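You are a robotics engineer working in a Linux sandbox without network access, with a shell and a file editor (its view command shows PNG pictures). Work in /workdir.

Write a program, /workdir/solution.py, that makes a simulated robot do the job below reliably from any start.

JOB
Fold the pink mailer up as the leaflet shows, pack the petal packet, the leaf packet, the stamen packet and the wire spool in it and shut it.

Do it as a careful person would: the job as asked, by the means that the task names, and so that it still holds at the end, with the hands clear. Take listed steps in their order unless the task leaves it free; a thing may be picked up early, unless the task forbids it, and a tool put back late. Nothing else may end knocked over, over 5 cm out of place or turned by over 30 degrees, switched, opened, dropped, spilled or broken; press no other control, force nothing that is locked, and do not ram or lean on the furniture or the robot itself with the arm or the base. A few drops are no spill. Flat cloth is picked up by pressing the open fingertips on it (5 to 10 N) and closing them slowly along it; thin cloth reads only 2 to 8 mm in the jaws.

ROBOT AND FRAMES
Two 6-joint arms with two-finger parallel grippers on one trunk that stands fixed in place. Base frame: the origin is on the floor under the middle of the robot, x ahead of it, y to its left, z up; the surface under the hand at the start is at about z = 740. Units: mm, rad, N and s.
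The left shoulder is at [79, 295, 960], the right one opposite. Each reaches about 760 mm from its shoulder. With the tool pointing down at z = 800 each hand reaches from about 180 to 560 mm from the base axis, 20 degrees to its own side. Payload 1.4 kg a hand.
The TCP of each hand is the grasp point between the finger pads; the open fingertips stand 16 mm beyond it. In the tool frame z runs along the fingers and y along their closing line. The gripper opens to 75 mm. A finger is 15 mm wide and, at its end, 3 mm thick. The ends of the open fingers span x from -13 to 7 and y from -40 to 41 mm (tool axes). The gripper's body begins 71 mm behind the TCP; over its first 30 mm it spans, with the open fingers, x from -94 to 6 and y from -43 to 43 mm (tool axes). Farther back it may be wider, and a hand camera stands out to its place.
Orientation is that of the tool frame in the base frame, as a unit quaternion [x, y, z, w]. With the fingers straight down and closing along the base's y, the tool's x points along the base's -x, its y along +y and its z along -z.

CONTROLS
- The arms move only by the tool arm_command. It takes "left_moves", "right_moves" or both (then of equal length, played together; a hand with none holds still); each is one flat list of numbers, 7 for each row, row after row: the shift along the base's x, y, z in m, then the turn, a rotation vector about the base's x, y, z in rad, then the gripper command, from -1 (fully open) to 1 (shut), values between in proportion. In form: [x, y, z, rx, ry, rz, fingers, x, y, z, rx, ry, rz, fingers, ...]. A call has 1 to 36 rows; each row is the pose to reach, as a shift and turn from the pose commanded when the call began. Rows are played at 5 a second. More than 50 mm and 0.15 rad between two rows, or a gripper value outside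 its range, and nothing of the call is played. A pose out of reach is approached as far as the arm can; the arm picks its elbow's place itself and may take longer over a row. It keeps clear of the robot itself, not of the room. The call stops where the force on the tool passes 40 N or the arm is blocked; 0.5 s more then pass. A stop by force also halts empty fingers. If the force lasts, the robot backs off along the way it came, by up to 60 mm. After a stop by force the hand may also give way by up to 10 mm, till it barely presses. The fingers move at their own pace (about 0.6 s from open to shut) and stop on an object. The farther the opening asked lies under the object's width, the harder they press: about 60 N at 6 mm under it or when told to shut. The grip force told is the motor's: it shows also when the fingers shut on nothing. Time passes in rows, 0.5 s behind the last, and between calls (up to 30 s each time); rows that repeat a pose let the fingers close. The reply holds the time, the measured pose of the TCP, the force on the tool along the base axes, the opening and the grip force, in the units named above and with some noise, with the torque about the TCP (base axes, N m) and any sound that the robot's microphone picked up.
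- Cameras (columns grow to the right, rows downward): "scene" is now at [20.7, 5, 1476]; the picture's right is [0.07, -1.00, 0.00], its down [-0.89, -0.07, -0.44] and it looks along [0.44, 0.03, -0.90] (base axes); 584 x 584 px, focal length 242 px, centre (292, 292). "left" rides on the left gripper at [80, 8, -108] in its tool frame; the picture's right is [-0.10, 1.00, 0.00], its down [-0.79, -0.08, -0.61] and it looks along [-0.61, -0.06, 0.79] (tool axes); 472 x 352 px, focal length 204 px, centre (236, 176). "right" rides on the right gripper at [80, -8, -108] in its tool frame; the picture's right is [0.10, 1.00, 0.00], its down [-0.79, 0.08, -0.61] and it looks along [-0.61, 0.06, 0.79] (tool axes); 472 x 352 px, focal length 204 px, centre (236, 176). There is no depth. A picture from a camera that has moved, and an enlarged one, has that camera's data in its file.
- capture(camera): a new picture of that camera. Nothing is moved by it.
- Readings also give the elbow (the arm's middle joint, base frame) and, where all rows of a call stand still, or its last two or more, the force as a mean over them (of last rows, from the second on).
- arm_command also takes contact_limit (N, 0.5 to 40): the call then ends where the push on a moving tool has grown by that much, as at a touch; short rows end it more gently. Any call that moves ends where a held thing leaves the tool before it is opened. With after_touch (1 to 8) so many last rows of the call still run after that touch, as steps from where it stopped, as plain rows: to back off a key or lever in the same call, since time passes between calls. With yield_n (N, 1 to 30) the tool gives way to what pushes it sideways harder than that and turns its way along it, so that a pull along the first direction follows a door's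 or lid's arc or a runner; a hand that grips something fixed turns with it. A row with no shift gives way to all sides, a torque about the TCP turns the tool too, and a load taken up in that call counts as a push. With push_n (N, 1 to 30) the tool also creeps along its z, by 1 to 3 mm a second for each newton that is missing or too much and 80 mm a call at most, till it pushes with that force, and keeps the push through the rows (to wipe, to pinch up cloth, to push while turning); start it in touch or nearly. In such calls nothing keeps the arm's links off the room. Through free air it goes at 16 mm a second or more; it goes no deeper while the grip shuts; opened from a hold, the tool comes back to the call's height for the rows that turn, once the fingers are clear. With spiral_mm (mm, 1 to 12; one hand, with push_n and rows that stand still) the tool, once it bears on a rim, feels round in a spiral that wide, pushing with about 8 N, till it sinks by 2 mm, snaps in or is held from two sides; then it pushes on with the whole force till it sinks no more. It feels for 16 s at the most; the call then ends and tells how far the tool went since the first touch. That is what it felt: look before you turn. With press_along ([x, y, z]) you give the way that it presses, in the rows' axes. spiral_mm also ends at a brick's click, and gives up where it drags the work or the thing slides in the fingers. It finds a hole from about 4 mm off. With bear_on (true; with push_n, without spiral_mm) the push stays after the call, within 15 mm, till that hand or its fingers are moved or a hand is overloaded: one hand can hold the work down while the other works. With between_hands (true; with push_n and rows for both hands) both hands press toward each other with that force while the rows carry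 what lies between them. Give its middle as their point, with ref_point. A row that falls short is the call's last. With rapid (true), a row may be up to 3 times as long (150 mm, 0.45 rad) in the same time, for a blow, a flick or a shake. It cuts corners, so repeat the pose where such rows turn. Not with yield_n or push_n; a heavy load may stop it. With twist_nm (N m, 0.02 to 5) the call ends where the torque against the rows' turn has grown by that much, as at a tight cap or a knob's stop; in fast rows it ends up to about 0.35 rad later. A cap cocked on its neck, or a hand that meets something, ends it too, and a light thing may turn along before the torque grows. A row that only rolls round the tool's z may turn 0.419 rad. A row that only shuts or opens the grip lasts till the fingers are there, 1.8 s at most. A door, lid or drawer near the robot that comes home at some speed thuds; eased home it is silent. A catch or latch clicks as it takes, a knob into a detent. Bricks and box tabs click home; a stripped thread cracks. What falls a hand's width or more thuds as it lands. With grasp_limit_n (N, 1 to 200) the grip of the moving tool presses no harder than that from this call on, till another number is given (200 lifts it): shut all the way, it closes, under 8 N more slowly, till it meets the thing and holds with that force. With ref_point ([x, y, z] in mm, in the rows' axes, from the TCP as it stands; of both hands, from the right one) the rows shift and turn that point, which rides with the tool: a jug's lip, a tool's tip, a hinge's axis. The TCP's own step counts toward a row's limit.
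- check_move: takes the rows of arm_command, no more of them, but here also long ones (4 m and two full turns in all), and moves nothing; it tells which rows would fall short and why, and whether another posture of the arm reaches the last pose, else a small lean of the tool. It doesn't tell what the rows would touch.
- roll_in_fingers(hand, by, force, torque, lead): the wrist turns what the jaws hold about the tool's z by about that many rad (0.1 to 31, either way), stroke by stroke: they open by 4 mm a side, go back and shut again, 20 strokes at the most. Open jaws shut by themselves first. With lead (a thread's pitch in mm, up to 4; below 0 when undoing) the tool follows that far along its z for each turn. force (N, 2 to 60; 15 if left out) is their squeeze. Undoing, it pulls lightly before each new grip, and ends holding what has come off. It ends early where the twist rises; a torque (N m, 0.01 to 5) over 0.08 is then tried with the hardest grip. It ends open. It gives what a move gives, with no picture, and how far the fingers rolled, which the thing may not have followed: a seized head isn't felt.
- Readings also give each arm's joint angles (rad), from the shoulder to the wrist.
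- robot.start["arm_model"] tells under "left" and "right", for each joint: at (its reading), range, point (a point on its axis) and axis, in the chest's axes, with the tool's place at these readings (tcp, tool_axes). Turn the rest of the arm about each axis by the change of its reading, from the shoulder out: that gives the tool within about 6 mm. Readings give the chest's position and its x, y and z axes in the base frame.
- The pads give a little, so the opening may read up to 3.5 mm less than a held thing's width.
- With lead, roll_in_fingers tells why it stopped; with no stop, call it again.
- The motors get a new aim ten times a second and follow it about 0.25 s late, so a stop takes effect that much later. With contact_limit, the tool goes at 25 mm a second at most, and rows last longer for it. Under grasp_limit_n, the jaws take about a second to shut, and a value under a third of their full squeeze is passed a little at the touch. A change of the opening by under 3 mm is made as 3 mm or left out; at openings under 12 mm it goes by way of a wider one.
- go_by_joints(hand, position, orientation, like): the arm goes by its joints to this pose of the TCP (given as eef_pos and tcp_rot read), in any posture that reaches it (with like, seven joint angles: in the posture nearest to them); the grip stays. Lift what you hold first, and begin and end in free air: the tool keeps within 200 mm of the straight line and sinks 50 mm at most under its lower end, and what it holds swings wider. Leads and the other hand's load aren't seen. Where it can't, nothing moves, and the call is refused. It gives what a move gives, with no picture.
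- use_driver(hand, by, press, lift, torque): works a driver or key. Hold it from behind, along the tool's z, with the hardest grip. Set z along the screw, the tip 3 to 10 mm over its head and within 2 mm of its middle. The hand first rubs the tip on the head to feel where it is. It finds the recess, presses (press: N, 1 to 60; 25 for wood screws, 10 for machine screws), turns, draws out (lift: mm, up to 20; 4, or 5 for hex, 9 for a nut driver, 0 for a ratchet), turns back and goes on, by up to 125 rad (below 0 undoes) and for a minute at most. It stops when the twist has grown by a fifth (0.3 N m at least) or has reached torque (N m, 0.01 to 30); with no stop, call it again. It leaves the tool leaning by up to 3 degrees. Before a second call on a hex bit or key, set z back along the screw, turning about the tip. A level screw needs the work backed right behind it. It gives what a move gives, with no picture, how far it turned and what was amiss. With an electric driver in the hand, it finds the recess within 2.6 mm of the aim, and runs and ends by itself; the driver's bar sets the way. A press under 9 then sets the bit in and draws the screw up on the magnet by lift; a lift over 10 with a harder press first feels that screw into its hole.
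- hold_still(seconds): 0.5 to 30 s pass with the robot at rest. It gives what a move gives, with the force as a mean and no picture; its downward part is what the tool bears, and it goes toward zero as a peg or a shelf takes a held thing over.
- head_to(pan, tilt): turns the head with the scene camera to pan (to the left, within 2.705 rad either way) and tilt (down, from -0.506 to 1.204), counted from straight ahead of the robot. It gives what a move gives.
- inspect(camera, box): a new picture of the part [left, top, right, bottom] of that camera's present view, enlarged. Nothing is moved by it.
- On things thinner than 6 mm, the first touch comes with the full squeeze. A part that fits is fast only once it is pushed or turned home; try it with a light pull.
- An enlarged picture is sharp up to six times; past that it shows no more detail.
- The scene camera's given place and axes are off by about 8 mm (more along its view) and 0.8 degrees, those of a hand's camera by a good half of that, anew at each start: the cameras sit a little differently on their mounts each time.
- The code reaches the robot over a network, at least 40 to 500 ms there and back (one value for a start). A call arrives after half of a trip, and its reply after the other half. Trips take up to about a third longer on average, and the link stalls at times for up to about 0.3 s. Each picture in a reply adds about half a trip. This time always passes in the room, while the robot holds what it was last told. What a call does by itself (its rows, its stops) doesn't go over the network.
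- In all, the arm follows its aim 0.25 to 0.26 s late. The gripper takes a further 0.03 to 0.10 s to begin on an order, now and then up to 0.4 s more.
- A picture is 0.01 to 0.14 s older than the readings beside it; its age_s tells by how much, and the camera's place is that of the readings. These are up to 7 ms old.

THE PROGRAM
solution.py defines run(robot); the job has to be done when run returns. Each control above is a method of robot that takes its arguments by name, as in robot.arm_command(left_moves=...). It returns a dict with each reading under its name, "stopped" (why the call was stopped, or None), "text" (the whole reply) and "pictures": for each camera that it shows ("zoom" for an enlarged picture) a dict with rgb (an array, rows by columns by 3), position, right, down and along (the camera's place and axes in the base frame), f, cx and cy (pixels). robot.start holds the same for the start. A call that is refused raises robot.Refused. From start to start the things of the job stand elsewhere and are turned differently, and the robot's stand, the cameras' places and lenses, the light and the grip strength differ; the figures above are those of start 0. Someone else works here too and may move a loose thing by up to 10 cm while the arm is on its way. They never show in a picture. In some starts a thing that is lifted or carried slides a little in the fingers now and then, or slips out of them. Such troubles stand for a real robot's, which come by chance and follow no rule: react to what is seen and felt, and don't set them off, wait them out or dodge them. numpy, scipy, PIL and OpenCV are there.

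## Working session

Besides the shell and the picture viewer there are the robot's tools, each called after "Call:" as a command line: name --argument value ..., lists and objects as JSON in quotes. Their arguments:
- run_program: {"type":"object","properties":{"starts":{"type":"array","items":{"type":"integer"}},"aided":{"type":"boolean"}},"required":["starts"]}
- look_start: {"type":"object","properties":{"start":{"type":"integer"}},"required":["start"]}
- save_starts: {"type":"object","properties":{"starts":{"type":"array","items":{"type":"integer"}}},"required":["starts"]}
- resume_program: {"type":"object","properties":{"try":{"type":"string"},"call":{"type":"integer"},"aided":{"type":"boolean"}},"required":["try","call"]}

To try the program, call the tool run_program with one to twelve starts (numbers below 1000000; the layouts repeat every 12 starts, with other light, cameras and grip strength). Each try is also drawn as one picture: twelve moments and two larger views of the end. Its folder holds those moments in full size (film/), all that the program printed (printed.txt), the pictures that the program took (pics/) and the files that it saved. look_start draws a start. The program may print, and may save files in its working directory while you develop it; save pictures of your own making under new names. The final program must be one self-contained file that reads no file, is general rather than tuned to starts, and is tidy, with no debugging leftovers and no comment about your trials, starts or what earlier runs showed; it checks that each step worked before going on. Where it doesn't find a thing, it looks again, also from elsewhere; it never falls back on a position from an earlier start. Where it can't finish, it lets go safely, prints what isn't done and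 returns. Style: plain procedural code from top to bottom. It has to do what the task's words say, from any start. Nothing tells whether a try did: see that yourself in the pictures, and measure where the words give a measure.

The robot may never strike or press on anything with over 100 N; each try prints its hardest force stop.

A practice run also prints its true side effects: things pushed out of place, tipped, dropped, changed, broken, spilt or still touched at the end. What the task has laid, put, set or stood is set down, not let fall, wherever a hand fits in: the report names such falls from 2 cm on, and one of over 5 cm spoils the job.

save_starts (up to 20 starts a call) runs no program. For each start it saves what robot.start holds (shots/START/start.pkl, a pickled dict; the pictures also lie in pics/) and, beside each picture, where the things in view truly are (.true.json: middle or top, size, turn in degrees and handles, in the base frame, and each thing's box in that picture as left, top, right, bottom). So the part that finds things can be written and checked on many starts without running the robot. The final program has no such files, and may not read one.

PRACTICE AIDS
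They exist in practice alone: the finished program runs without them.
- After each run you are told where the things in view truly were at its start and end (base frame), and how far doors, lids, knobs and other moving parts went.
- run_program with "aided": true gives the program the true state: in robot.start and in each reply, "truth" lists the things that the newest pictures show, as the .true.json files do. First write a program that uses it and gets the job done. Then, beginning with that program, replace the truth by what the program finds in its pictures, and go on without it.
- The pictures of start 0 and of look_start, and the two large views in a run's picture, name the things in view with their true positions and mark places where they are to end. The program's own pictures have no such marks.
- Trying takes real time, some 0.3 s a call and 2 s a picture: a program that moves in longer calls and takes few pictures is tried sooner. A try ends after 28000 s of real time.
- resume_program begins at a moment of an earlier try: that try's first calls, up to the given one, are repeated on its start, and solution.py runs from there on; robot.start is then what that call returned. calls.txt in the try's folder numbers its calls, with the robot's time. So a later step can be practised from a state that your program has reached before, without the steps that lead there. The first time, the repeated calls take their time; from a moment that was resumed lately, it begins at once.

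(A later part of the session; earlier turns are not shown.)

```bash
cd /workdir; cat src/p1_core.py
```

```text
"""Folds the pink mailer as its leaflet shows, packs the three packets and the spool in it and shuts it.

Lengths are in mm, forces in N and angles in degrees, but for the joints' angles, which are in rad.
A hand's pose is the point p between its fingertips and its tool axes R.
The mailer's frame lies on the table under the middle of its floor: X to the right, Y toward the lid, Z up.
"""
from collections import Counter

import cv2
import numpy as np
from scipy.ndimage import map_coordinates
from scipy.optimize import least_squares
from scipy.spatial.transform import Rotation

TABLE = 740.0
UP = np.array([0, 0, 1.0])
NONE = np.zeros(3)
LEFT, RIGHT = HANDS = ('left', 'right')
SIDE = {LEFT: 1, RIGHT: -1}
OTHER = {LEFT: RIGHT, RIGHT: LEFT}

world = {}   # the robot, its last reply and what is known of the cameras and the table
arms = {}    # for each hand: its arm's models and what it was last told
mailer = {}  # its place x, y, the bearing of its lid, and the angle of each panel's crease


class Setback(Exception):
    """A step did not go as planned."""


# ---------------------------------------------------------------- geometry

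def vec(*values):
    return np.array(values, float)


def norm(v):
    return np.linalg.norm(v, axis=-1)


def wrap(angle, period=360):
    return (angle + period / 2) % period - period / 2


def level(angle):
    """The level unit vector at this angle from x."""
    return vec(np.cos(np.radians(angle)), np.sin(np.radians(angle)), 0)


def turn(axis, angle):
    """The rotation by this angle about a unit axis."""
    K = np.array([[0, -axis[2], axis[1]], [axis[2], 0, -axis[0]], [-axis[1], axis[0], 0]])
    return np.eye(3) + np.sin(np.radians(angle)) * K + (1 - np.cos(np.radians(angle))) * K @ K


def to_rotvec(R):
    return Rotation.from_matrix(R).as_rotvec()


def from_rotvec(v):
    return Rotation.from_rotvec(v).as_matrix()


def tool(roll=0, toward=0, lean=0):
    """Tool axes of a hand that points down, is rolled about the vertical and then leans toward a bearing."""
    return turn(level(toward + 90), lean) @ turn(UP, roll) @ np.diag([-1., 1, -1])


# ---------------------------------------------------------------- the mailer's shape

def mirror(outline):
    return [(-X, Y) for X, Y in outline[::-1]]


def cut_blank():
    """For each panel: the panel it hangs on, a point of their crease, the way out across it, and its outline."""
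    panels = {}
    for name, parent, Y, way, half in (
            ('floor', None, 0, 0, [(98.3, -56.5), (98.3, 56.5)]),
            ('front', 'floor', -56.5, -1, [(0.1, -107.5), (7.4, -110.6), (10.5, -118), (94.8, -118), (94.8, -56.5)]),
            ('back', 'floor', 56.5, 1, [(94.8, 56.5), (94.8, 117.5), (86.8, 119.5)]),
            ('lid', 'back', 119.5, 1, [(86.8, 119.5), (86.8, 229.6)]),
            ('tuck', 'lid', 229.6, 1, [(81.8, 229.6), (81.8, 266.5), (79.2, 276), (72.2, 283.6), (62, 286.6)])):
        panels[name] = parent, vec(0, Y, 0), vec(0, way, 0), half + mirror(half)
    for h in HANDS:
        for name, parent, outline in (
                (' outer', 'floor', [(98.3, -57.8), (161.2, -57.8), (161.2, 57.8), (98.3, 57.8)]),
                (' top', h + ' outer', [(161.2, -53.8), (168, -53.8), (168, 53.8), (161.2, 53.8)]),
                (' inner', h + ' top', [(168, -53.8), (227.6, -50.4), (227.6, 50.4), (168, 53.8)]),
                (' front ear', 'front', [(94.8, -116.5), (122, -114.6), (146, -100.8), (146, -63), (142.5, -59.5),
                                         (94.8, -59.5)]),
                (' back ear', 'back', [(94.8, 59.5), (142.5, 59.5), (146, 63), (146, 101.3), (122, 115.6),
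                                       (94.8, 117.5)]),
                (' wing', 'lid', [(86.8, 122), (99, 124.6), (114.2, 134.7), (126.8, 149), (140.2, 168.5),
                                  (140.2, 203.7), (86.8, 222.6)])):
            out = vec(-SIDE[h], 0, 0)
            panels[h + name] = parent, out * outline[0][0], out, mirror(outline) if h == LEFT else outline
    return panels


PANELS = cut_blank()


def panel_poses(shape):
    """For each panel the rotation and shift that take a point of the flat blank into the base frame."""
    poses = {'floor': (turn(UP, shape['bearing'] - 90), vec(shape['x'], shape['y'], TABLE + 1.5))}
    for name, (parent, crease, out, _) in PANELS.items():
        if parent:
            R, t = poses[parent]
            folded = R @ turn((out[1], -out[0], 0), shape[name])
            poses[name] = folded, t + (R - folded) @ crease
    return poses


def on_panel(name, X, Y, angles=()):
    """A point of a panel and the normal of its inner face, with some creases at other angles than they are now."""
    R, t = panel_poses({**mailer, **dict(angles)})[name]
    return t + R @ vec(X, Y, 0), R[:, 2]


def along(X, Y, Z=0):
    """A vector of the mailer's frame in the base frame."""
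    return turn(UP, mailer['bearing'] - 90) @ vec(X, Y, Z)


def at(X, Y, Z=0):
    """A point of the mailer's frame in the base frame."""
    return vec(mailer['x'], mailer['y'], TABLE) + along(X, Y, Z)


def local(p):
    """A point of the base frame in the mailer's frame."""
    return (p - at(0, 0)) @ turn(UP, mailer['bearing'] - 90)


def aim(roll=0, toward=0, lean=0, h=LEFT):
    """tool() counted from the lid's bearing; mirrored if h is the right hand."""
    return tool(mailer['bearing'] + SIDE[h] * roll, mailer['bearing'] + SIDE[h] * toward, lean)


# ---------------------------------------------------------------- the arms

TIP = vec(0, 0, 16)                                    # the point between the fingertips, from the TCP
JOINTS = [0, 1, 3, 4, 5, 6]
STIFFNESS = vec(80, 80, 80, 10, 10, 10)                # of the motors, N m / rad
FLEX = 0.125 / STIFFNESS                               # of the links behind them, rad / N m
STICTION = vec(5.5, 20, 14.5, 12, 12, 11.5) / 1000     # how far a joint stays behind its aim
BIAS = vec(0, -2, -2, 0, 0, 0) / 1000
BACKLASH = 0.0017
WEIGHTS = vec(1.4, 1.0, 0.45, 0.4, 0.75) * 9.81
HULL = np.array([(x, y, z) for x, half, z in ((10, 56, -78), (-94, 56, -78), (98, 21, -108), (98, 21, -142))
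                 for y in (-half, half)], float)       # corners of the gripper's body and of its camera


def arm_model(given):
    limits = np.array(given['range'])[JOINTS] + [0.06, -0.06]
    limits[2, 0] = 0.3
    axes = np.array(given['axis'])[JOINTS]
    return dict(zero=np.array(given['at'])[JOINTS], limits=limits, axes=axes / norm(axes)[:, None],
                points=np.array(given['point'])[JOINTS] + 960 * UP, tcp=np.array(given['tcp']) + 960 * UP,
                R=Rotation.from_matrix(np.array(given['tool_axes']).T).as_matrix())


def corrected(model, errors):
    """The model of the arm as it is. errors: six joint offsets, the camera's mount (6) and the arm's foot (6)."""
    R, foot = from_rotvec(errors[15:]), model['points'][0]
    return dict(model, zero=model['zero'] - errors[:6], axes=model['axes'] @ R.T, R=R @ model['R'],
                points=(model['points'] - foot) @ R.T + foot + errors[12:15],
                tcp=R @ (model['tcp'] - foot) + foot + errors[12:15])


def chain(model, q):
    """The hand's pose at these joint angles, and each joint's axis and a point on it."""
    R, t, axes, points = np.eye(3), NONE, [], []
    for axis, point, angle in zip(model['axes'], model['points'], np.degrees(q - model['zero'])):
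        axes.append(R @ axis)
        points.append(R @ point + t)
        R = R @ turn(axis, angle)
        t = points[-1] - R @ point
    return R @ (model['tcp'] + model['R'] @ TIP) + t, R @ model['R'], np.array(axes), np.array(points)


def pose(model, q):
    return chain(model, q)[:2]


def torques(model, q, force, point):
    """Joint torques of a force at a point of the hand, and those of the arm's own weight."""
    p, R, axes, points = chain(model, q)
    pushing = np.cross(axes, p + R @ point - points) @ force
    centres = np.vstack([(points[1:-1] + points[2:]) / 2, points[5] + 45 * R[:, 2]])
    levers = np.array([WEIGHTS[max(j - 1, 0):] @ (centres[max(j - 1, 0):] - points[j]) for j in range(6)])
    return pushing / 1000, np.cross(levers, axes)[:, 2] / 1000


def joints_for(model, p, R, q):
    """Joint angles near q for a pose, and by how many mm and degrees they miss it. The lean gives way first."""
    low, high = model['limits'].T
    for _ in range(60):
        now, axes_now, axes, points = chain(model, q)
        miss = np.r_[p - now, 40 * to_rotvec(R @ axes_now.T)]
        J, free = np.vstack([np.cross(axes, now - points).T, 40 * axes.T]), np.ones(6, bool)
        for _ in range(3):
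            step = np.linalg.solve((J * free).T @ (J * free) + (2 + miss @ miss / 20) * np.eye(6), (J * free).T @ miss)
            stuck = ((q <= low) & (step < 0)) | ((q >= high) & (step > 0))
            if not stuck.any():
                break
            free &= ~stuck
        if abs(step).max() < 2e-5:
            break
        q = np.clip(q + step * min(1, 0.2 / abs(step).max()), low, high)
    return q, norm(miss[:3]), np.degrees(norm(miss[3:]) / 40)


def posture(h, p, R):
    """joints_for() in the arm's usual posture, from wherever the arm is now."""
    model, tries = arms[h]['true'], []
    for roll in (0, -1.5, 1.5):
        tries.append(joints_for(model, p, R, vec(model['zero'][0], 0.3, 1.6, 1.0, 1.57, roll)))
        if sum(tries[-1][1:]) < 0.2:
            break
    return min(tries, key=lambda found: sum(found[1:]))


def within_reach(h, p, R, floor=25):
    """Whether the hand can take this pose at ease, its body clear of the table and of the robot's own plate."""
    if (p + HULL @ R.T)[:, 2].min() < TABLE + floor:
        return False
    q, off, askew = posture(h, p, R)
    p, R = pose(arms[h]['read'], q)
    from_plate = norm(np.maximum(abs(p + HULL @ R.T) - (160, 450, 850), 0)).min()
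    return off + askew < 0.5 and from_plate > 26 and abs(q[:, None] - arms[h]['true']['limits']).min() > 0.08


def motor_angles(h):
    return np.array(world['reply'][h + '_joint angles'])[JOINTS]


def link_angles(h):
    """The links' angles: those read at the motors, with flex and backlash."""
    arm, q = arms[h], motor_angles(h)
    pushing, weight = torques(arm['read'], q, arm['F'], arm['at'])
    return q + FLEX * (weight - pushing) - BACKLASH * arm['way']


def where(h):
    return pose(arms[h]['true'], link_angles(h))


def opening(h):
    return world['reply'][h + '_opening']


def take_stock(h):
    """Count the arm's next moves from where it is."""
    arm, R = arms[h], Rotation.from_quat(world['reply'][h + '_tcp_rot']).as_matrix()
    arm.update(told=(world['reply'][h + '_eef_pos'] + R @ TIP, R), motors=motor_angles(h), way=np.zeros(6), F=NONE,
               at=NONE, g=opening(h))
    arm.update(q=link_angles(h), p=where(h)[0], R=where(h)[1])


def lay_rows(h, way_points, speed):
    """Rows along way points. A way point may give: a place p, a shift `by` from it, tool axes R, the opening g,
    a force F that the hand is to exert at its point `at`, a speed v (mm a row) or a number of rows n, and `swing`
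    to turn the hand as its joints have it. What it leaves out stays as it was."""
    model, last, rows = arms[h]['true'], arms[h], []
    for point in way_points:
        goal = {key: point.get(key, last[key]) for key in ('p', 'R', 'g', 'F', 'at')}
        goal['p'] = goal['p'] + point.get('by', NONE)
        q, pace = last['q'], point.get('v', speed)
        twist = to_rotvec(goal['R'] @ last['R'].T)
        swing = posture(h, goal['p'], goal['R'])[0] - q if point.get('swing') else np.zeros(6)
        length, angle = norm(goal['p'] - last['p']), max(norm(twist), abs(swing).max())
        n = point.get('n') or int(np.ceil(max(1, length / pace, angle / min(0.13, pace * 0.008))))
        parts = list(np.arange(1, n + 1) / n)
        if point is way_points[-1] and 'n' not in point and length + 200 * angle > 8 * n:
            parts[-1:] = 1 - vec(0.4, 0.12, 0) / n
        for t in parts:
            p, R = last['p'] + (goal['p'] - last['p']) * t, from_rotvec(twist * t) @ last['R']
            if point.get('swing') and t < 1:
                q = last['q'] + swing * t
                R = pose(model, q)[1]
            q, off, _ = joints_for(model, p, R, q)
            if off > 25:
                raise Setback(f'the {h} hand does not reach')
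            rows.append(dict(goal, q=q, p=p, R=R, F=last['F'] + (goal['F'] - last['F']) * t))
        last = rows[-1]
    return rows


def allow_for_softness(h, rows):
    """Give each row the motor angles that bring the soft, sticking arm to its pose with its force."""
    model, last = arms[h]['read'], arms[h]
    for row in rows:
        row['way'] = np.clip(last['way'] + (row['q'] - last['q']) / 0.0015, -1, 1)
        pushing, weight = torques(model, row['q'], row['F'], row['at'])
        motors = row['q'] + pushing / STIFFNESS + FLEX * (pushing - weight) + row['way'] * (STICTION + BACKLASH) + BIAS
        row['motors'] = np.clip(motors, model['limits'][:, 0] - 0.05, model['limits'][:, 1] + 0.05)
        row['told'] = pose(model, row['motors'])
        last = row


def change(old, new):
    """Shift (m) and turn of the TCP between two poses."""
    return np.r_[(new[0] - old[0] - (new[1] - old[1]) @ TIP) / 1000, to_rotvec(new[1] @ old[1].T)]


def move(ways, speed=30, **options):
    """Take the hands, together, along their way points; ways holds one or a list of them for each hand that moves."""
    rows = {h: lay_rows(h, way if isinstance(way, list) else [way], speed) for h, way in ways.items()}
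    count = max(map(len, rows.values()))
    for h in rows:
        rows[h] += [dict(rows[h][-1]) for _ in range(count - len(rows[h]))]
        allow_for_softness(h, rows[h])
    steps, last = [], arms
    for i in range(count):
        step = {h: rows[h][i] for h in rows}
        changes = np.array([change(last[h]['told'], step[h]['told']) for h in rows])
        parts = int(np.ceil(max(norm(changes[:, :3]).max() / 0.044, norm(changes[:, 3:]).max() / 0.135)))
        for j in range(1, parts):
            between = {h: last[h]['motors'] + (step[h]['motors'] - last[h]['motors']) * j / parts for h in rows}
            steps.append({h: dict(step[h], motors=q, told=pose(arms[h]['read'], q)) for h, q in between.items()})
        steps.append(step)
        last = step
    for i in range(0, len(steps), 36):
        play(steps[i:i + 36], options)


def play(steps, options):
    moves = {h + '_moves': [float(x) for step in steps
                            for x in (*change(arms[h]['told'], step[h]['told']), 1 - 2 * min(step[h]['g'], 75) / 75)]
             for h in steps[0]}
    reply = world['reply'] = world['robot'].arm_command(**moves, **options)
    world['clicks'][world['listening']] += (reply.get('heard') or '').count('click')
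    for h, row in steps[-1].items():
        arms[h].update(row)
    if reply['stopped'] or 'short' in reply['text'] or 'reach' in reply['text']:
        for h in steps[0]:
            take_stock(h)
        raise Setback(reply['stopped'] or 'a move fell short')


def aim_anew(h):
    """After a stop the arm's aim is only roughly known: give it one."""
    reply = world['reply']
    place = dict(position=list(reply[h + '_eef_pos']), orientation=list(reply[h + '_tcp_rot']))
    take_stock(h)
    world['reply'] = world['robot'].go_by_joints(hand=h, like=list(reply[h + '_joint angles']), **place)


def wait(seconds):
    world['reply'] = world['robot'].hold_still(seconds=seconds)


def stand_by(*hands, x=330, y=380):
    """Bring hands to where they do not hide the mailer."""
    move({h: dict(p=vec(x, SIDE[h] * y, 930), R=tool(), F=NONE, swing=True) for h in hands or HANDS}, speed=42)


def clear_view():
    """Bring the hands to where they hide nothing on the table."""
    stand_by(x=210, y=470)
```

Call:
run_program --starts '[1,8,9,7]' --aided true

```text
start 1: the program ran to its end; ended at 713 s after 307 calls; force stops 0; side effects: none; picture: runs/046_start1/film.png
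truly, at the start (base frame, mm): pink mailer middle [392.0, 17.0, 741.0], turned -173.0 degrees; petal packet middle [461.0, 209.0, 749.0], turned -44.0 degrees; pink mailer inside top [392.0, 13.0, 743.0], turned -173.0 degrees; leaf packet middle [343.0, 247.0, 748.0], turned 144.0 degrees; stamen packet middle [327.0, -395.0, 748.0], turned -92.0 degrees; wire spool middle [249.0, -177.0, 748.0], turned -5.0 degrees; pink mailer lid middle [412.0, -157.0, 741.0], turned to -0.0 degrees (shut 90.0, open 0.0); pink mailer tuck flap middle [422.0, -239.0, 741.0], turned to -0.0 degrees (shut 90.0, open 0.0); pink mailer right lid wing middle [303.0, -170.0, 741.0], turned to 0.0 degrees (shut 90.0, open 0.0); pink mailer back wall middle [402.0, -71.0, 741.0], turned to -0.0 degrees (shut 90.0, open 0.0); pink mailer right back ear middle [283.0, -83.0, 741.0], turned to 0.0 degrees (shut 90.0, open 0.0); pink mailer left lid wing middle [522.0, -144.0, 741.0], turned to 0.0 degrees (shut 90.0, open 0.0); pink mailer right front ear middle [263.0, 89.0, 741.0], turned to -0.0 degrees (shut 90.0, open 0.0); pink mailer front wall middle [382.0, 104.0, 741.0], turned to 0.0 degrees (shut 90.0, open 0.0); pink mailer left back ear middle [521.0, -55.0, 741.0], turned to 0.0 degrees (shut 90.0, open 0.0); pink mailer right outer wall middle [263.0, 2.0, 741.0], turned to -0.0 degrees (shut 90.0, open 0.0)
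truly, at the end (base frame, mm): pink mailer middle [410.0, 7.0, 741.0], turned -91.0 degrees; petal packet middle [488.0, 449.0, 749.0], turned -1.0 degrees; pink mailer inside top [414.0, 7.0, 743.0], turned -91.0 degrees; leaf packet middle [383.0, 448.0, 748.0], turned 178.0 degrees; stamen packet middle [356.0, -434.0, 748.0], turned 179.0 degrees; wire spool middle [468.0, -437.0, 748.0], turned 50.0 degrees; pink mailer right inner wall middle [408.0, -184.0, 767.0], turned to -0.3 degrees (shut 90.0, open 0.0); pink mailer left inner wall middle [412.0, 206.0, 743.0], turned to 0.3 degrees (shut 90.0, open 0.0); pink mailer left wall top middle [412.0, 171.0, 742.0], turned to 0.2 degrees (shut 90.0, open 0.0); pink mailer right wall top middle [409.0, -157.0, 746.0], turned to 36.6 degrees (shut 90.0, open 0.0); pink mailer left lid wing middle [487.0, 116.0, 858.0], turned to -0.9 degrees (shut 90.0, open 0.0); pink mailer right lid wing middle [488.0, -104.0, 858.0], turned to -8.4 degrees (shut 90.0, open 0.0); pink mailer right front ear middle [371.0, -96.0, 775.0], turned to 71.2 degrees (shut 90.0, open 0.0); pink mailer left outer wall middle [412.0, 137.0, 742.0], turned to 0.8 degrees (shut 90.0, open 0.0); pink mailer left front ear middle [375.0, 103.0, 775.0], turned to 87.1 degrees (shut 90.0, open 0.0); pink mailer right outer wall middle [409.0, -123.0, 742.0], turned to 1.8 degrees (shut 90.0, open 0.0)
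truly, parts that move: pink mailer lid turns from 90 (shut) to 0 (open) degrees: -0 at the start, -7 to 4 on the way, -0.6 at the end; pink mailer tuck flap turns from 90 (shut) to 0 (open) degrees: -0 at the start, -0.7 to 0.2 on the way, -0.6 at the end; pink mailer right lid wing turns from 90 (shut) to 0 (open) degrees: 0 at the start, -25.5 to 17.3 on the way, -8.4 at the end; pink mailer back wall turns from 90 (shut) to 0 (open) degrees: -0 at the start, -0 to 152.1 on the way, 81 at the end; pink mailer right back ear turns from 90 (shut) to 0 (open) degrees: 0 at the start, -43 to 128.8 on the way, 72.7 at the end; pink mailer left lid wing turns from 90 (shut) to 0 (open) degrees: 0 at the start, -1.1 to 0.2 on the way, -0.9 at the end; pink mailer right front ear turns from 90 (shut) to 0 (open) degrees: -0 at the start, -6.2 to 151.1 on the way, 71.2 at the end; pink mailer front wall turns from 90 (shut) to 0 (open) degrees: 0 at the start, 0 to 137.9 on the way, 80.9 at the end
Not done

start 8: the program ran to its end; ended at 861 s after 345 calls; force stops 0; side effects: none; picture: runs/046_start8/film.png
truly, at the start (base frame, mm): pink mailer middle [336.0, -20.0, 741.0], turned -173.0 degrees; petal packet middle [299.0, 227.0, 749.0], turned -92.0 degrees; pink mailer inside top [337.0, -24.0, 743.0], turned -173.0 degrees; leaf packet middle [505.0, 178.0, 748.0], turned -134.0 degrees; stamen packet middle [447.0, -442.0, 748.0], turned -155.0 degrees; wire spool middle [223.0, -444.0, 748.0], turned 158.0 degrees; pink mailer lid middle [357.0, -193.0, 741.0], turned to -0.0 degrees (shut 90.0, open 0.0); pink mailer tuck flap middle [367.0, -275.0, 741.0], turned to -0.0 degrees (shut 90.0, open 0.0); pink mailer right lid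 wing middle [248.0, -207.0, 741.0], turned to 0.0 degrees (shut 90.0, open 0.0); pink mailer back wall middle [347.0, -108.0, 741.0], turned to -0.0 degrees (shut 90.0, open 0.0); pink mailer right back ear middle [227.0, -121.0, 741.0], turned to 0.0 degrees (shut 90.0, open 0.0); pink mailer right front ear middle [207.0, 52.0, 741.0], turned to -0.0 degrees (shut 90.0, open 0.0); pink mailer front wall middle [326.0, 67.0, 741.0], turned to 0.0 degrees (shut 90.0, open 0.0); pink mailer left lid wing middle [467.0, -180.0, 741.0], turned to 0.0 degrees (shut 90.0, open 0.0); pink mailer right outer wall middle [207.0, -36.0, 741.0], turned to -0.0 degrees (shut 90.0, open 0.0); pink mailer right wall top middle [172.0, -40.0, 741.0], turned to -0.0 degrees (shut 90.0, open 0.0)
truly, at the end (base frame, mm): pink mailer middle [402.0, 5.0, 741.0], turned -89.0 degrees; petal packet middle [358.0, 446.0, 749.0], turned -179.0 degrees; pink mailer inside top [406.0, 5.0, 743.0], turned -89.0 degrees; leaf packet middle [462.0, 452.0, 748.0], turned -177.0 degrees; stamen packet middle [447.0, -442.0, 748.0], turned -155.0 degrees; wire spool middle [223.0, -444.0, 748.0], turned 158.0 degrees; pink mailer left lid wing middle [460.0, 116.0, 860.0], turned to 0.2 degrees (shut 90.0, open 0.0); pink mailer right lid wing middle [468.0, -104.0, 860.0], turned to -10.0 degrees (shut 90.0, open 0.0); pink mailer right wall top middle [404.0, -90.0, 805.0], turned to 79.0 degrees (shut 90.0, open 0.0); pink mailer left wall top middle [400.0, 100.0, 806.0], turned to 69.8 degrees (shut 90.0, open 0.0); pink mailer right outer wall middle [404.0, -93.0, 773.0], turned to 89.6 degrees (shut 90.0, open 0.0); pink mailer left front ear middle [368.0, 100.0, 772.0], turned to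 89.5 degrees (shut 90.0, open 0.0); pink mailer left outer wall middle [400.0, 104.0, 773.0], turned to 89.7 degrees (shut 90.0, open 0.0); pink mailer right inner wall middle [404.0, -86.0, 775.0], turned to 100.3 degrees (shut 90.0, open 0.0); pink mailer left inner wall middle [400.0, 96.0, 776.0], turned to 107.2 degrees (shut 90.0, open 0.0); pink mailer tuck flap middle [465.0, 6.0, 942.0], turned to -0.8 degrees (shut 90.0, open 0.0)
truly, parts that move: pink mailer lid turns from 90 (shut) to 0 (open) degrees: -0 at the start, -8.7 to 4.3 on the way, -0.4 at the end; pink mailer tuck flap turns from 90 (shut) to 0 (open) degrees: -0 at the start, -1.1 to -0 on the way, -0.8 at the end; pink mailer right lid wing turns from 90 (shut) to 0 (open) degrees: 0 at the start, -25.5 to 16.8 on the way, -10 at the end; pink mailer back wall turns from 90 (shut) to 0 (open) degrees: -0 at the start, -0.1 to 152.2 on the way, 88.6 at the end; pink mailer right back ear turns from 90 (shut) to 0 (open) degrees: 0 at the start, -43.6 to 148.7 on the way, 89.5 at the end; pink mailer right front ear turns from 90 (shut) to 0 (open) degrees: -0 at the start, -8.2 to 155.7 on the way, 89.5 at the end; pink mailer front wall turns from 90 (shut) to 0 (open) degrees: 0 at the start, -0.1 to 138.9 on the way, 88.9 at the end; pink mailer left lid wing turns from 90 (shut) to 0 (open) degrees: 0 at the start, 0 to 0.3 on the way, 0.2 at the end
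Not done

start 9: the program ran to its end; ended at 1141 s after 451 calls; force stops 0; side effects: none; picture: runs/046_start9/film.png
truly, at the start (base frame, mm): pink mailer middle [390.0, -11.0, 741.0], turned -133.0 degrees; petal packet middle [468.0, 311.0, 749.0], turned 5.0 degrees; pink mailer inside top [393.0, -13.0, 743.0], turned -133.0 degrees; leaf packet middle [357.0, 245.0, 748.0], turned 74.0 degrees; stamen packet middle [286.0, -356.0, 748.0], turned 32.0 degrees; wire spool middle [362.0, -353.0, 748.0], turned 48.0 degrees; pink mailer front wall middle [325.0, 49.0, 741.0], turned to 0.0 degrees (shut 90.0, open 0.0); pink mailer right wall top middle [278.0, -132.0, 741.0], turned to 0.0 degrees (shut 90.0, open 0.0); pink mailer right outer wall middle [302.0, -106.0, 741.0], turned to -0.0 degrees (shut 90.0, open 0.0); pink mailer right inner wall middle [255.0, -157.0, 741.0], turned to 0.0 degrees (shut 90.0, open 0.0); pink mailer left front ear middle [407.0, 136.0, 741.0], turned to -0.0 degrees (shut 90.0, open 0.0); pink mailer right back ear middle [372.0, -158.0, 741.0], turned to 0.0 degrees (shut 90.0, open 0.0); pink mailer right front ear middle [245.0, -40.0, 741.0], turned to -0.0 degrees (shut 90.0, open 0.0); pink mailer left outer wall middle [478.0, 85.0, 741.0], turned to -0.0 degrees (shut 90.0, open 0.0); pink mailer right lid wing middle [443.0, -210.0, 741.0], turned to 0.0 degrees (shut 90.0, open 0.0); pink mailer left wall top middle [502.0, 110.0, 741.0], turned to 0.0 degrees (shut 90.0, open 0.0)
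truly, at the end (base frame, mm): pink mailer middle [534.0, 2.0, 741.0], turned -89.0 degrees; leaf packet middle [542.0, 6.0, 751.0], turned -1.0 degrees; pink mailer left wall top middle [533.0, 97.0, 805.0], turned to 81.0 degrees (shut 90.0, open 0.0); pink mailer right wall top middle [535.0, -93.0, 805.0], turned to 80.5 degrees (shut 90.0, open 0.0); pink mailer left outer wall middle [533.0, 101.0, 773.0], turned to 89.6 degrees (shut 90.0, open 0.0); pink mailer right outer wall middle [535.0, -96.0, 773.0], turned to 89.6 degrees (shut 90.0, open 0.0); pink mailer left inner wall middle [533.0, 94.0, 775.0], turned to 98.3 degrees (shut 90.0, open 0.0); pink mailer right inner wall middle [535.0, -89.0, 775.0], turned to 98.8 degrees (shut 90.0, open 0.0); pink mailer left lid wing middle [534.0, 90.0, 779.0], turned to 89.0 degrees (shut 90.0, open 0.0); pink mailer right lid wing middle [536.0, -85.0, 779.0], turned to 89.0 degrees (shut 90.0, open 0.0); pink mailer front wall middle [477.0, 2.0, 773.0], turned to 89.2 degrees (shut 90.0, open 0.0); pink mailer tuck flap middle [480.0, 2.0, 772.0], turned to 88.4 degrees (shut 90.0, open 0.0)
truly, parts that move: pink mailer front wall turns from 90 (shut) to 0 (open) degrees: 0 at the start, 0 to 139 on the way, 89.2 at the end; pink mailer right wall top turns from 90 (shut) to 0 (open) degrees: 0 at the start, 0 to 98.2 on the way, 80.5 at the end; pink mailer right outer wall turns from 90 (shut) to 0 (open) degrees: -0 at the start, -0 to 90.4 on the way, 89.6 at the end; pink mailer right inner wall turns from 90 (shut) to 0 (open) degrees: 0 at the start, 0 to 110.8 on the way, 98.8 at the end; pink mailer left front ear turns from 90 (shut) to 0 (open) degrees: -0 at the start, -8.4 to 153.8 on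 the way, 89.5 at the end; pink mailer right back ear turns from 90 (shut) to 0 (open) degrees: 0 at the start, -46.7 to 149.3 on the way, 89.5 at the end; pink mailer right front ear turns from 90 (shut) to 0 (open) degrees: -0 at the start, -8.4 to 155.1 on the way, 89.5 at the end; pink mailer left outer wall turns from 90 (shut) to 0 (open) degrees: -0 at the start, -0.1 to 90.4 on the way, 89.6 at the end
The mailer is folded, packed and shut.

start 7: the program ran to its end; ended at 1379 s after 518 calls; force stops 0; side effects: none; picture: runs/046_start7/film.png
truly, at the start (base frame, mm): pink mailer middle [469.0, -69.0, 741.0], turned -126.0 degrees; petal packet middle [461.0, 170.0, 749.0], turned 114.0 degrees; pink mailer inside top [472.0, -71.0, 743.0], turned -126.0 degrees; leaf packet middle [555.0, 212.0, 748.0], turned -96.0 degrees; stamen packet middle [414.0, -343.0, 748.0], turned 97.0 degrees; wire spool middle [666.0, -404.0, 748.0], turned 68.0 degrees; pink mailer front wall middle [398.0, -17.0, 741.0], turned to 0.0 degrees (shut 90.0, open 0.0); pink mailer left front ear middle [470.0, 79.0, 741.0], turned to -0.0 degrees (shut 90.0, open 0.0); pink mailer right front ear middle [328.0, -114.0, 741.0], turned to -0.0 degrees (shut 90.0, open 0.0); pink mailer left outer wall middle [546.0, 36.0, 741.0], turned to -0.0 degrees (shut 90.0, open 0.0); pink mailer left wall top middle [567.0, 64.0, 741.0], turned to 0.0 degrees (shut 90.0, open 0.0); pink mailer left inner wall middle [587.0, 92.0, 741.0], turned to 0.0 degrees (shut 90.0, open 0.0); pink mailer right outer wall middle [391.0, -173.0, 741.0], turned to -0.0 degrees (shut 90.0, open 0.0); pink mailer right inner wall middle [350.0, -229.0, 741.0], turned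 to 0.0 degrees (shut 90.0, open 0.0); pink mailer right wall top middle [371.0, -201.0, 741.0], turned to 0.0 degrees (shut 90.0, open 0.0); pink mailer left back ear middle [610.0, -24.0, 741.0], turned to 0.0 degrees (shut 90.0, open 0.0)
truly, at the end (base frame, mm): pink mailer middle [544.0, 10.0, 741.0], turned -88.0 degrees; pink mailer inside top [548.0, 10.0, 743.0], turned -88.0 degrees; leaf packet middle [554.0, 13.0, 751.0], turned 180.0 degrees; pink mailer left front ear middle [509.0, 104.0, 772.0], turned to 89.5 degrees (shut 90.0, open 0.0); pink mailer left wall top middle [541.0, 105.0, 805.0], turned to 81.0 degrees (shut 90.0, open 0.0); pink mailer right wall top middle [548.0, -85.0, 805.0], turned to 78.7 degrees (shut 90.0, open 0.0); pink mailer left outer wall middle [541.0, 108.0, 773.0], turned to 89.6 degrees (shut 90.0, open 0.0); pink mailer left inner wall middle [541.0, 101.0, 775.0], turned to 98.5 degrees (shut 90.0, open 0.0); pink mailer left lid wing middle [542.0, 97.0, 779.0], turned to 88.8 degrees (shut 90.0, open 0.0); pink mailer right outer wall middle [548.0, -88.0, 773.0], turned to 89.7 degrees (shut 90.0, open 0.0); pink mailer right inner wall middle [548.0, -81.0, 775.0], turned to 100.5 degrees (shut 90.0, open 0.0); pink mailer right lid wing middle [548.0, -77.0, 779.0], turned to 89.0 degrees (shut 90.0, open 0.0); pink mailer front wall middle [487.0, 8.0, 773.0], turned to 89.2 degrees (shut 90.0, open 0.0); pink mailer tuck flap middle [491.0, 8.0, 772.0], turned to 88.3 degrees (shut 90.0, open 0.0)
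truly, parts that move: pink mailer front wall turns from 90 (shut) to 0 (open) degrees: 0 at the start, 0 to 137.3 on the way, 89.2 at the end; pink mailer left front ear turns from 90 (shut) to 0 (open) degrees: -0 at the start, -4.9 to 152.2 on the way, 89.5 at the end; pink mailer right front ear turns from 90 (shut) to 0 (open) degrees: -0 at the start, -4.9 to 150.2 on the way, 89.5 at the end; pink mailer left outer wall turns from 90 (shut) to 0 (open) degrees: -0 at the start, -0.2 to 90.4 on the way, 89.6 at the end; pink mailer left wall top turns from 90 (shut) to 0 (open) degrees: 0 at the start, -0.7 to 98.3 on the way, 81 at the end; pink mailer left inner wall turns from 90 (shut) to 0 (open) degrees: 0 at the start, 0 to 110.5 on the way, 98.5 at the end; pink mailer right outer wall turns from 90 (shut) to 0 (open) degrees: -0 at the start, -0 to 90.4 on the way, 89.7 at the end; pink mailer right inner wall turns from 90 (shut) to 0 (open) degrees: 0 at the start, 0 to 111.7 on the way, 100.5 at the end
The mailer is folded, packed and shut.
```

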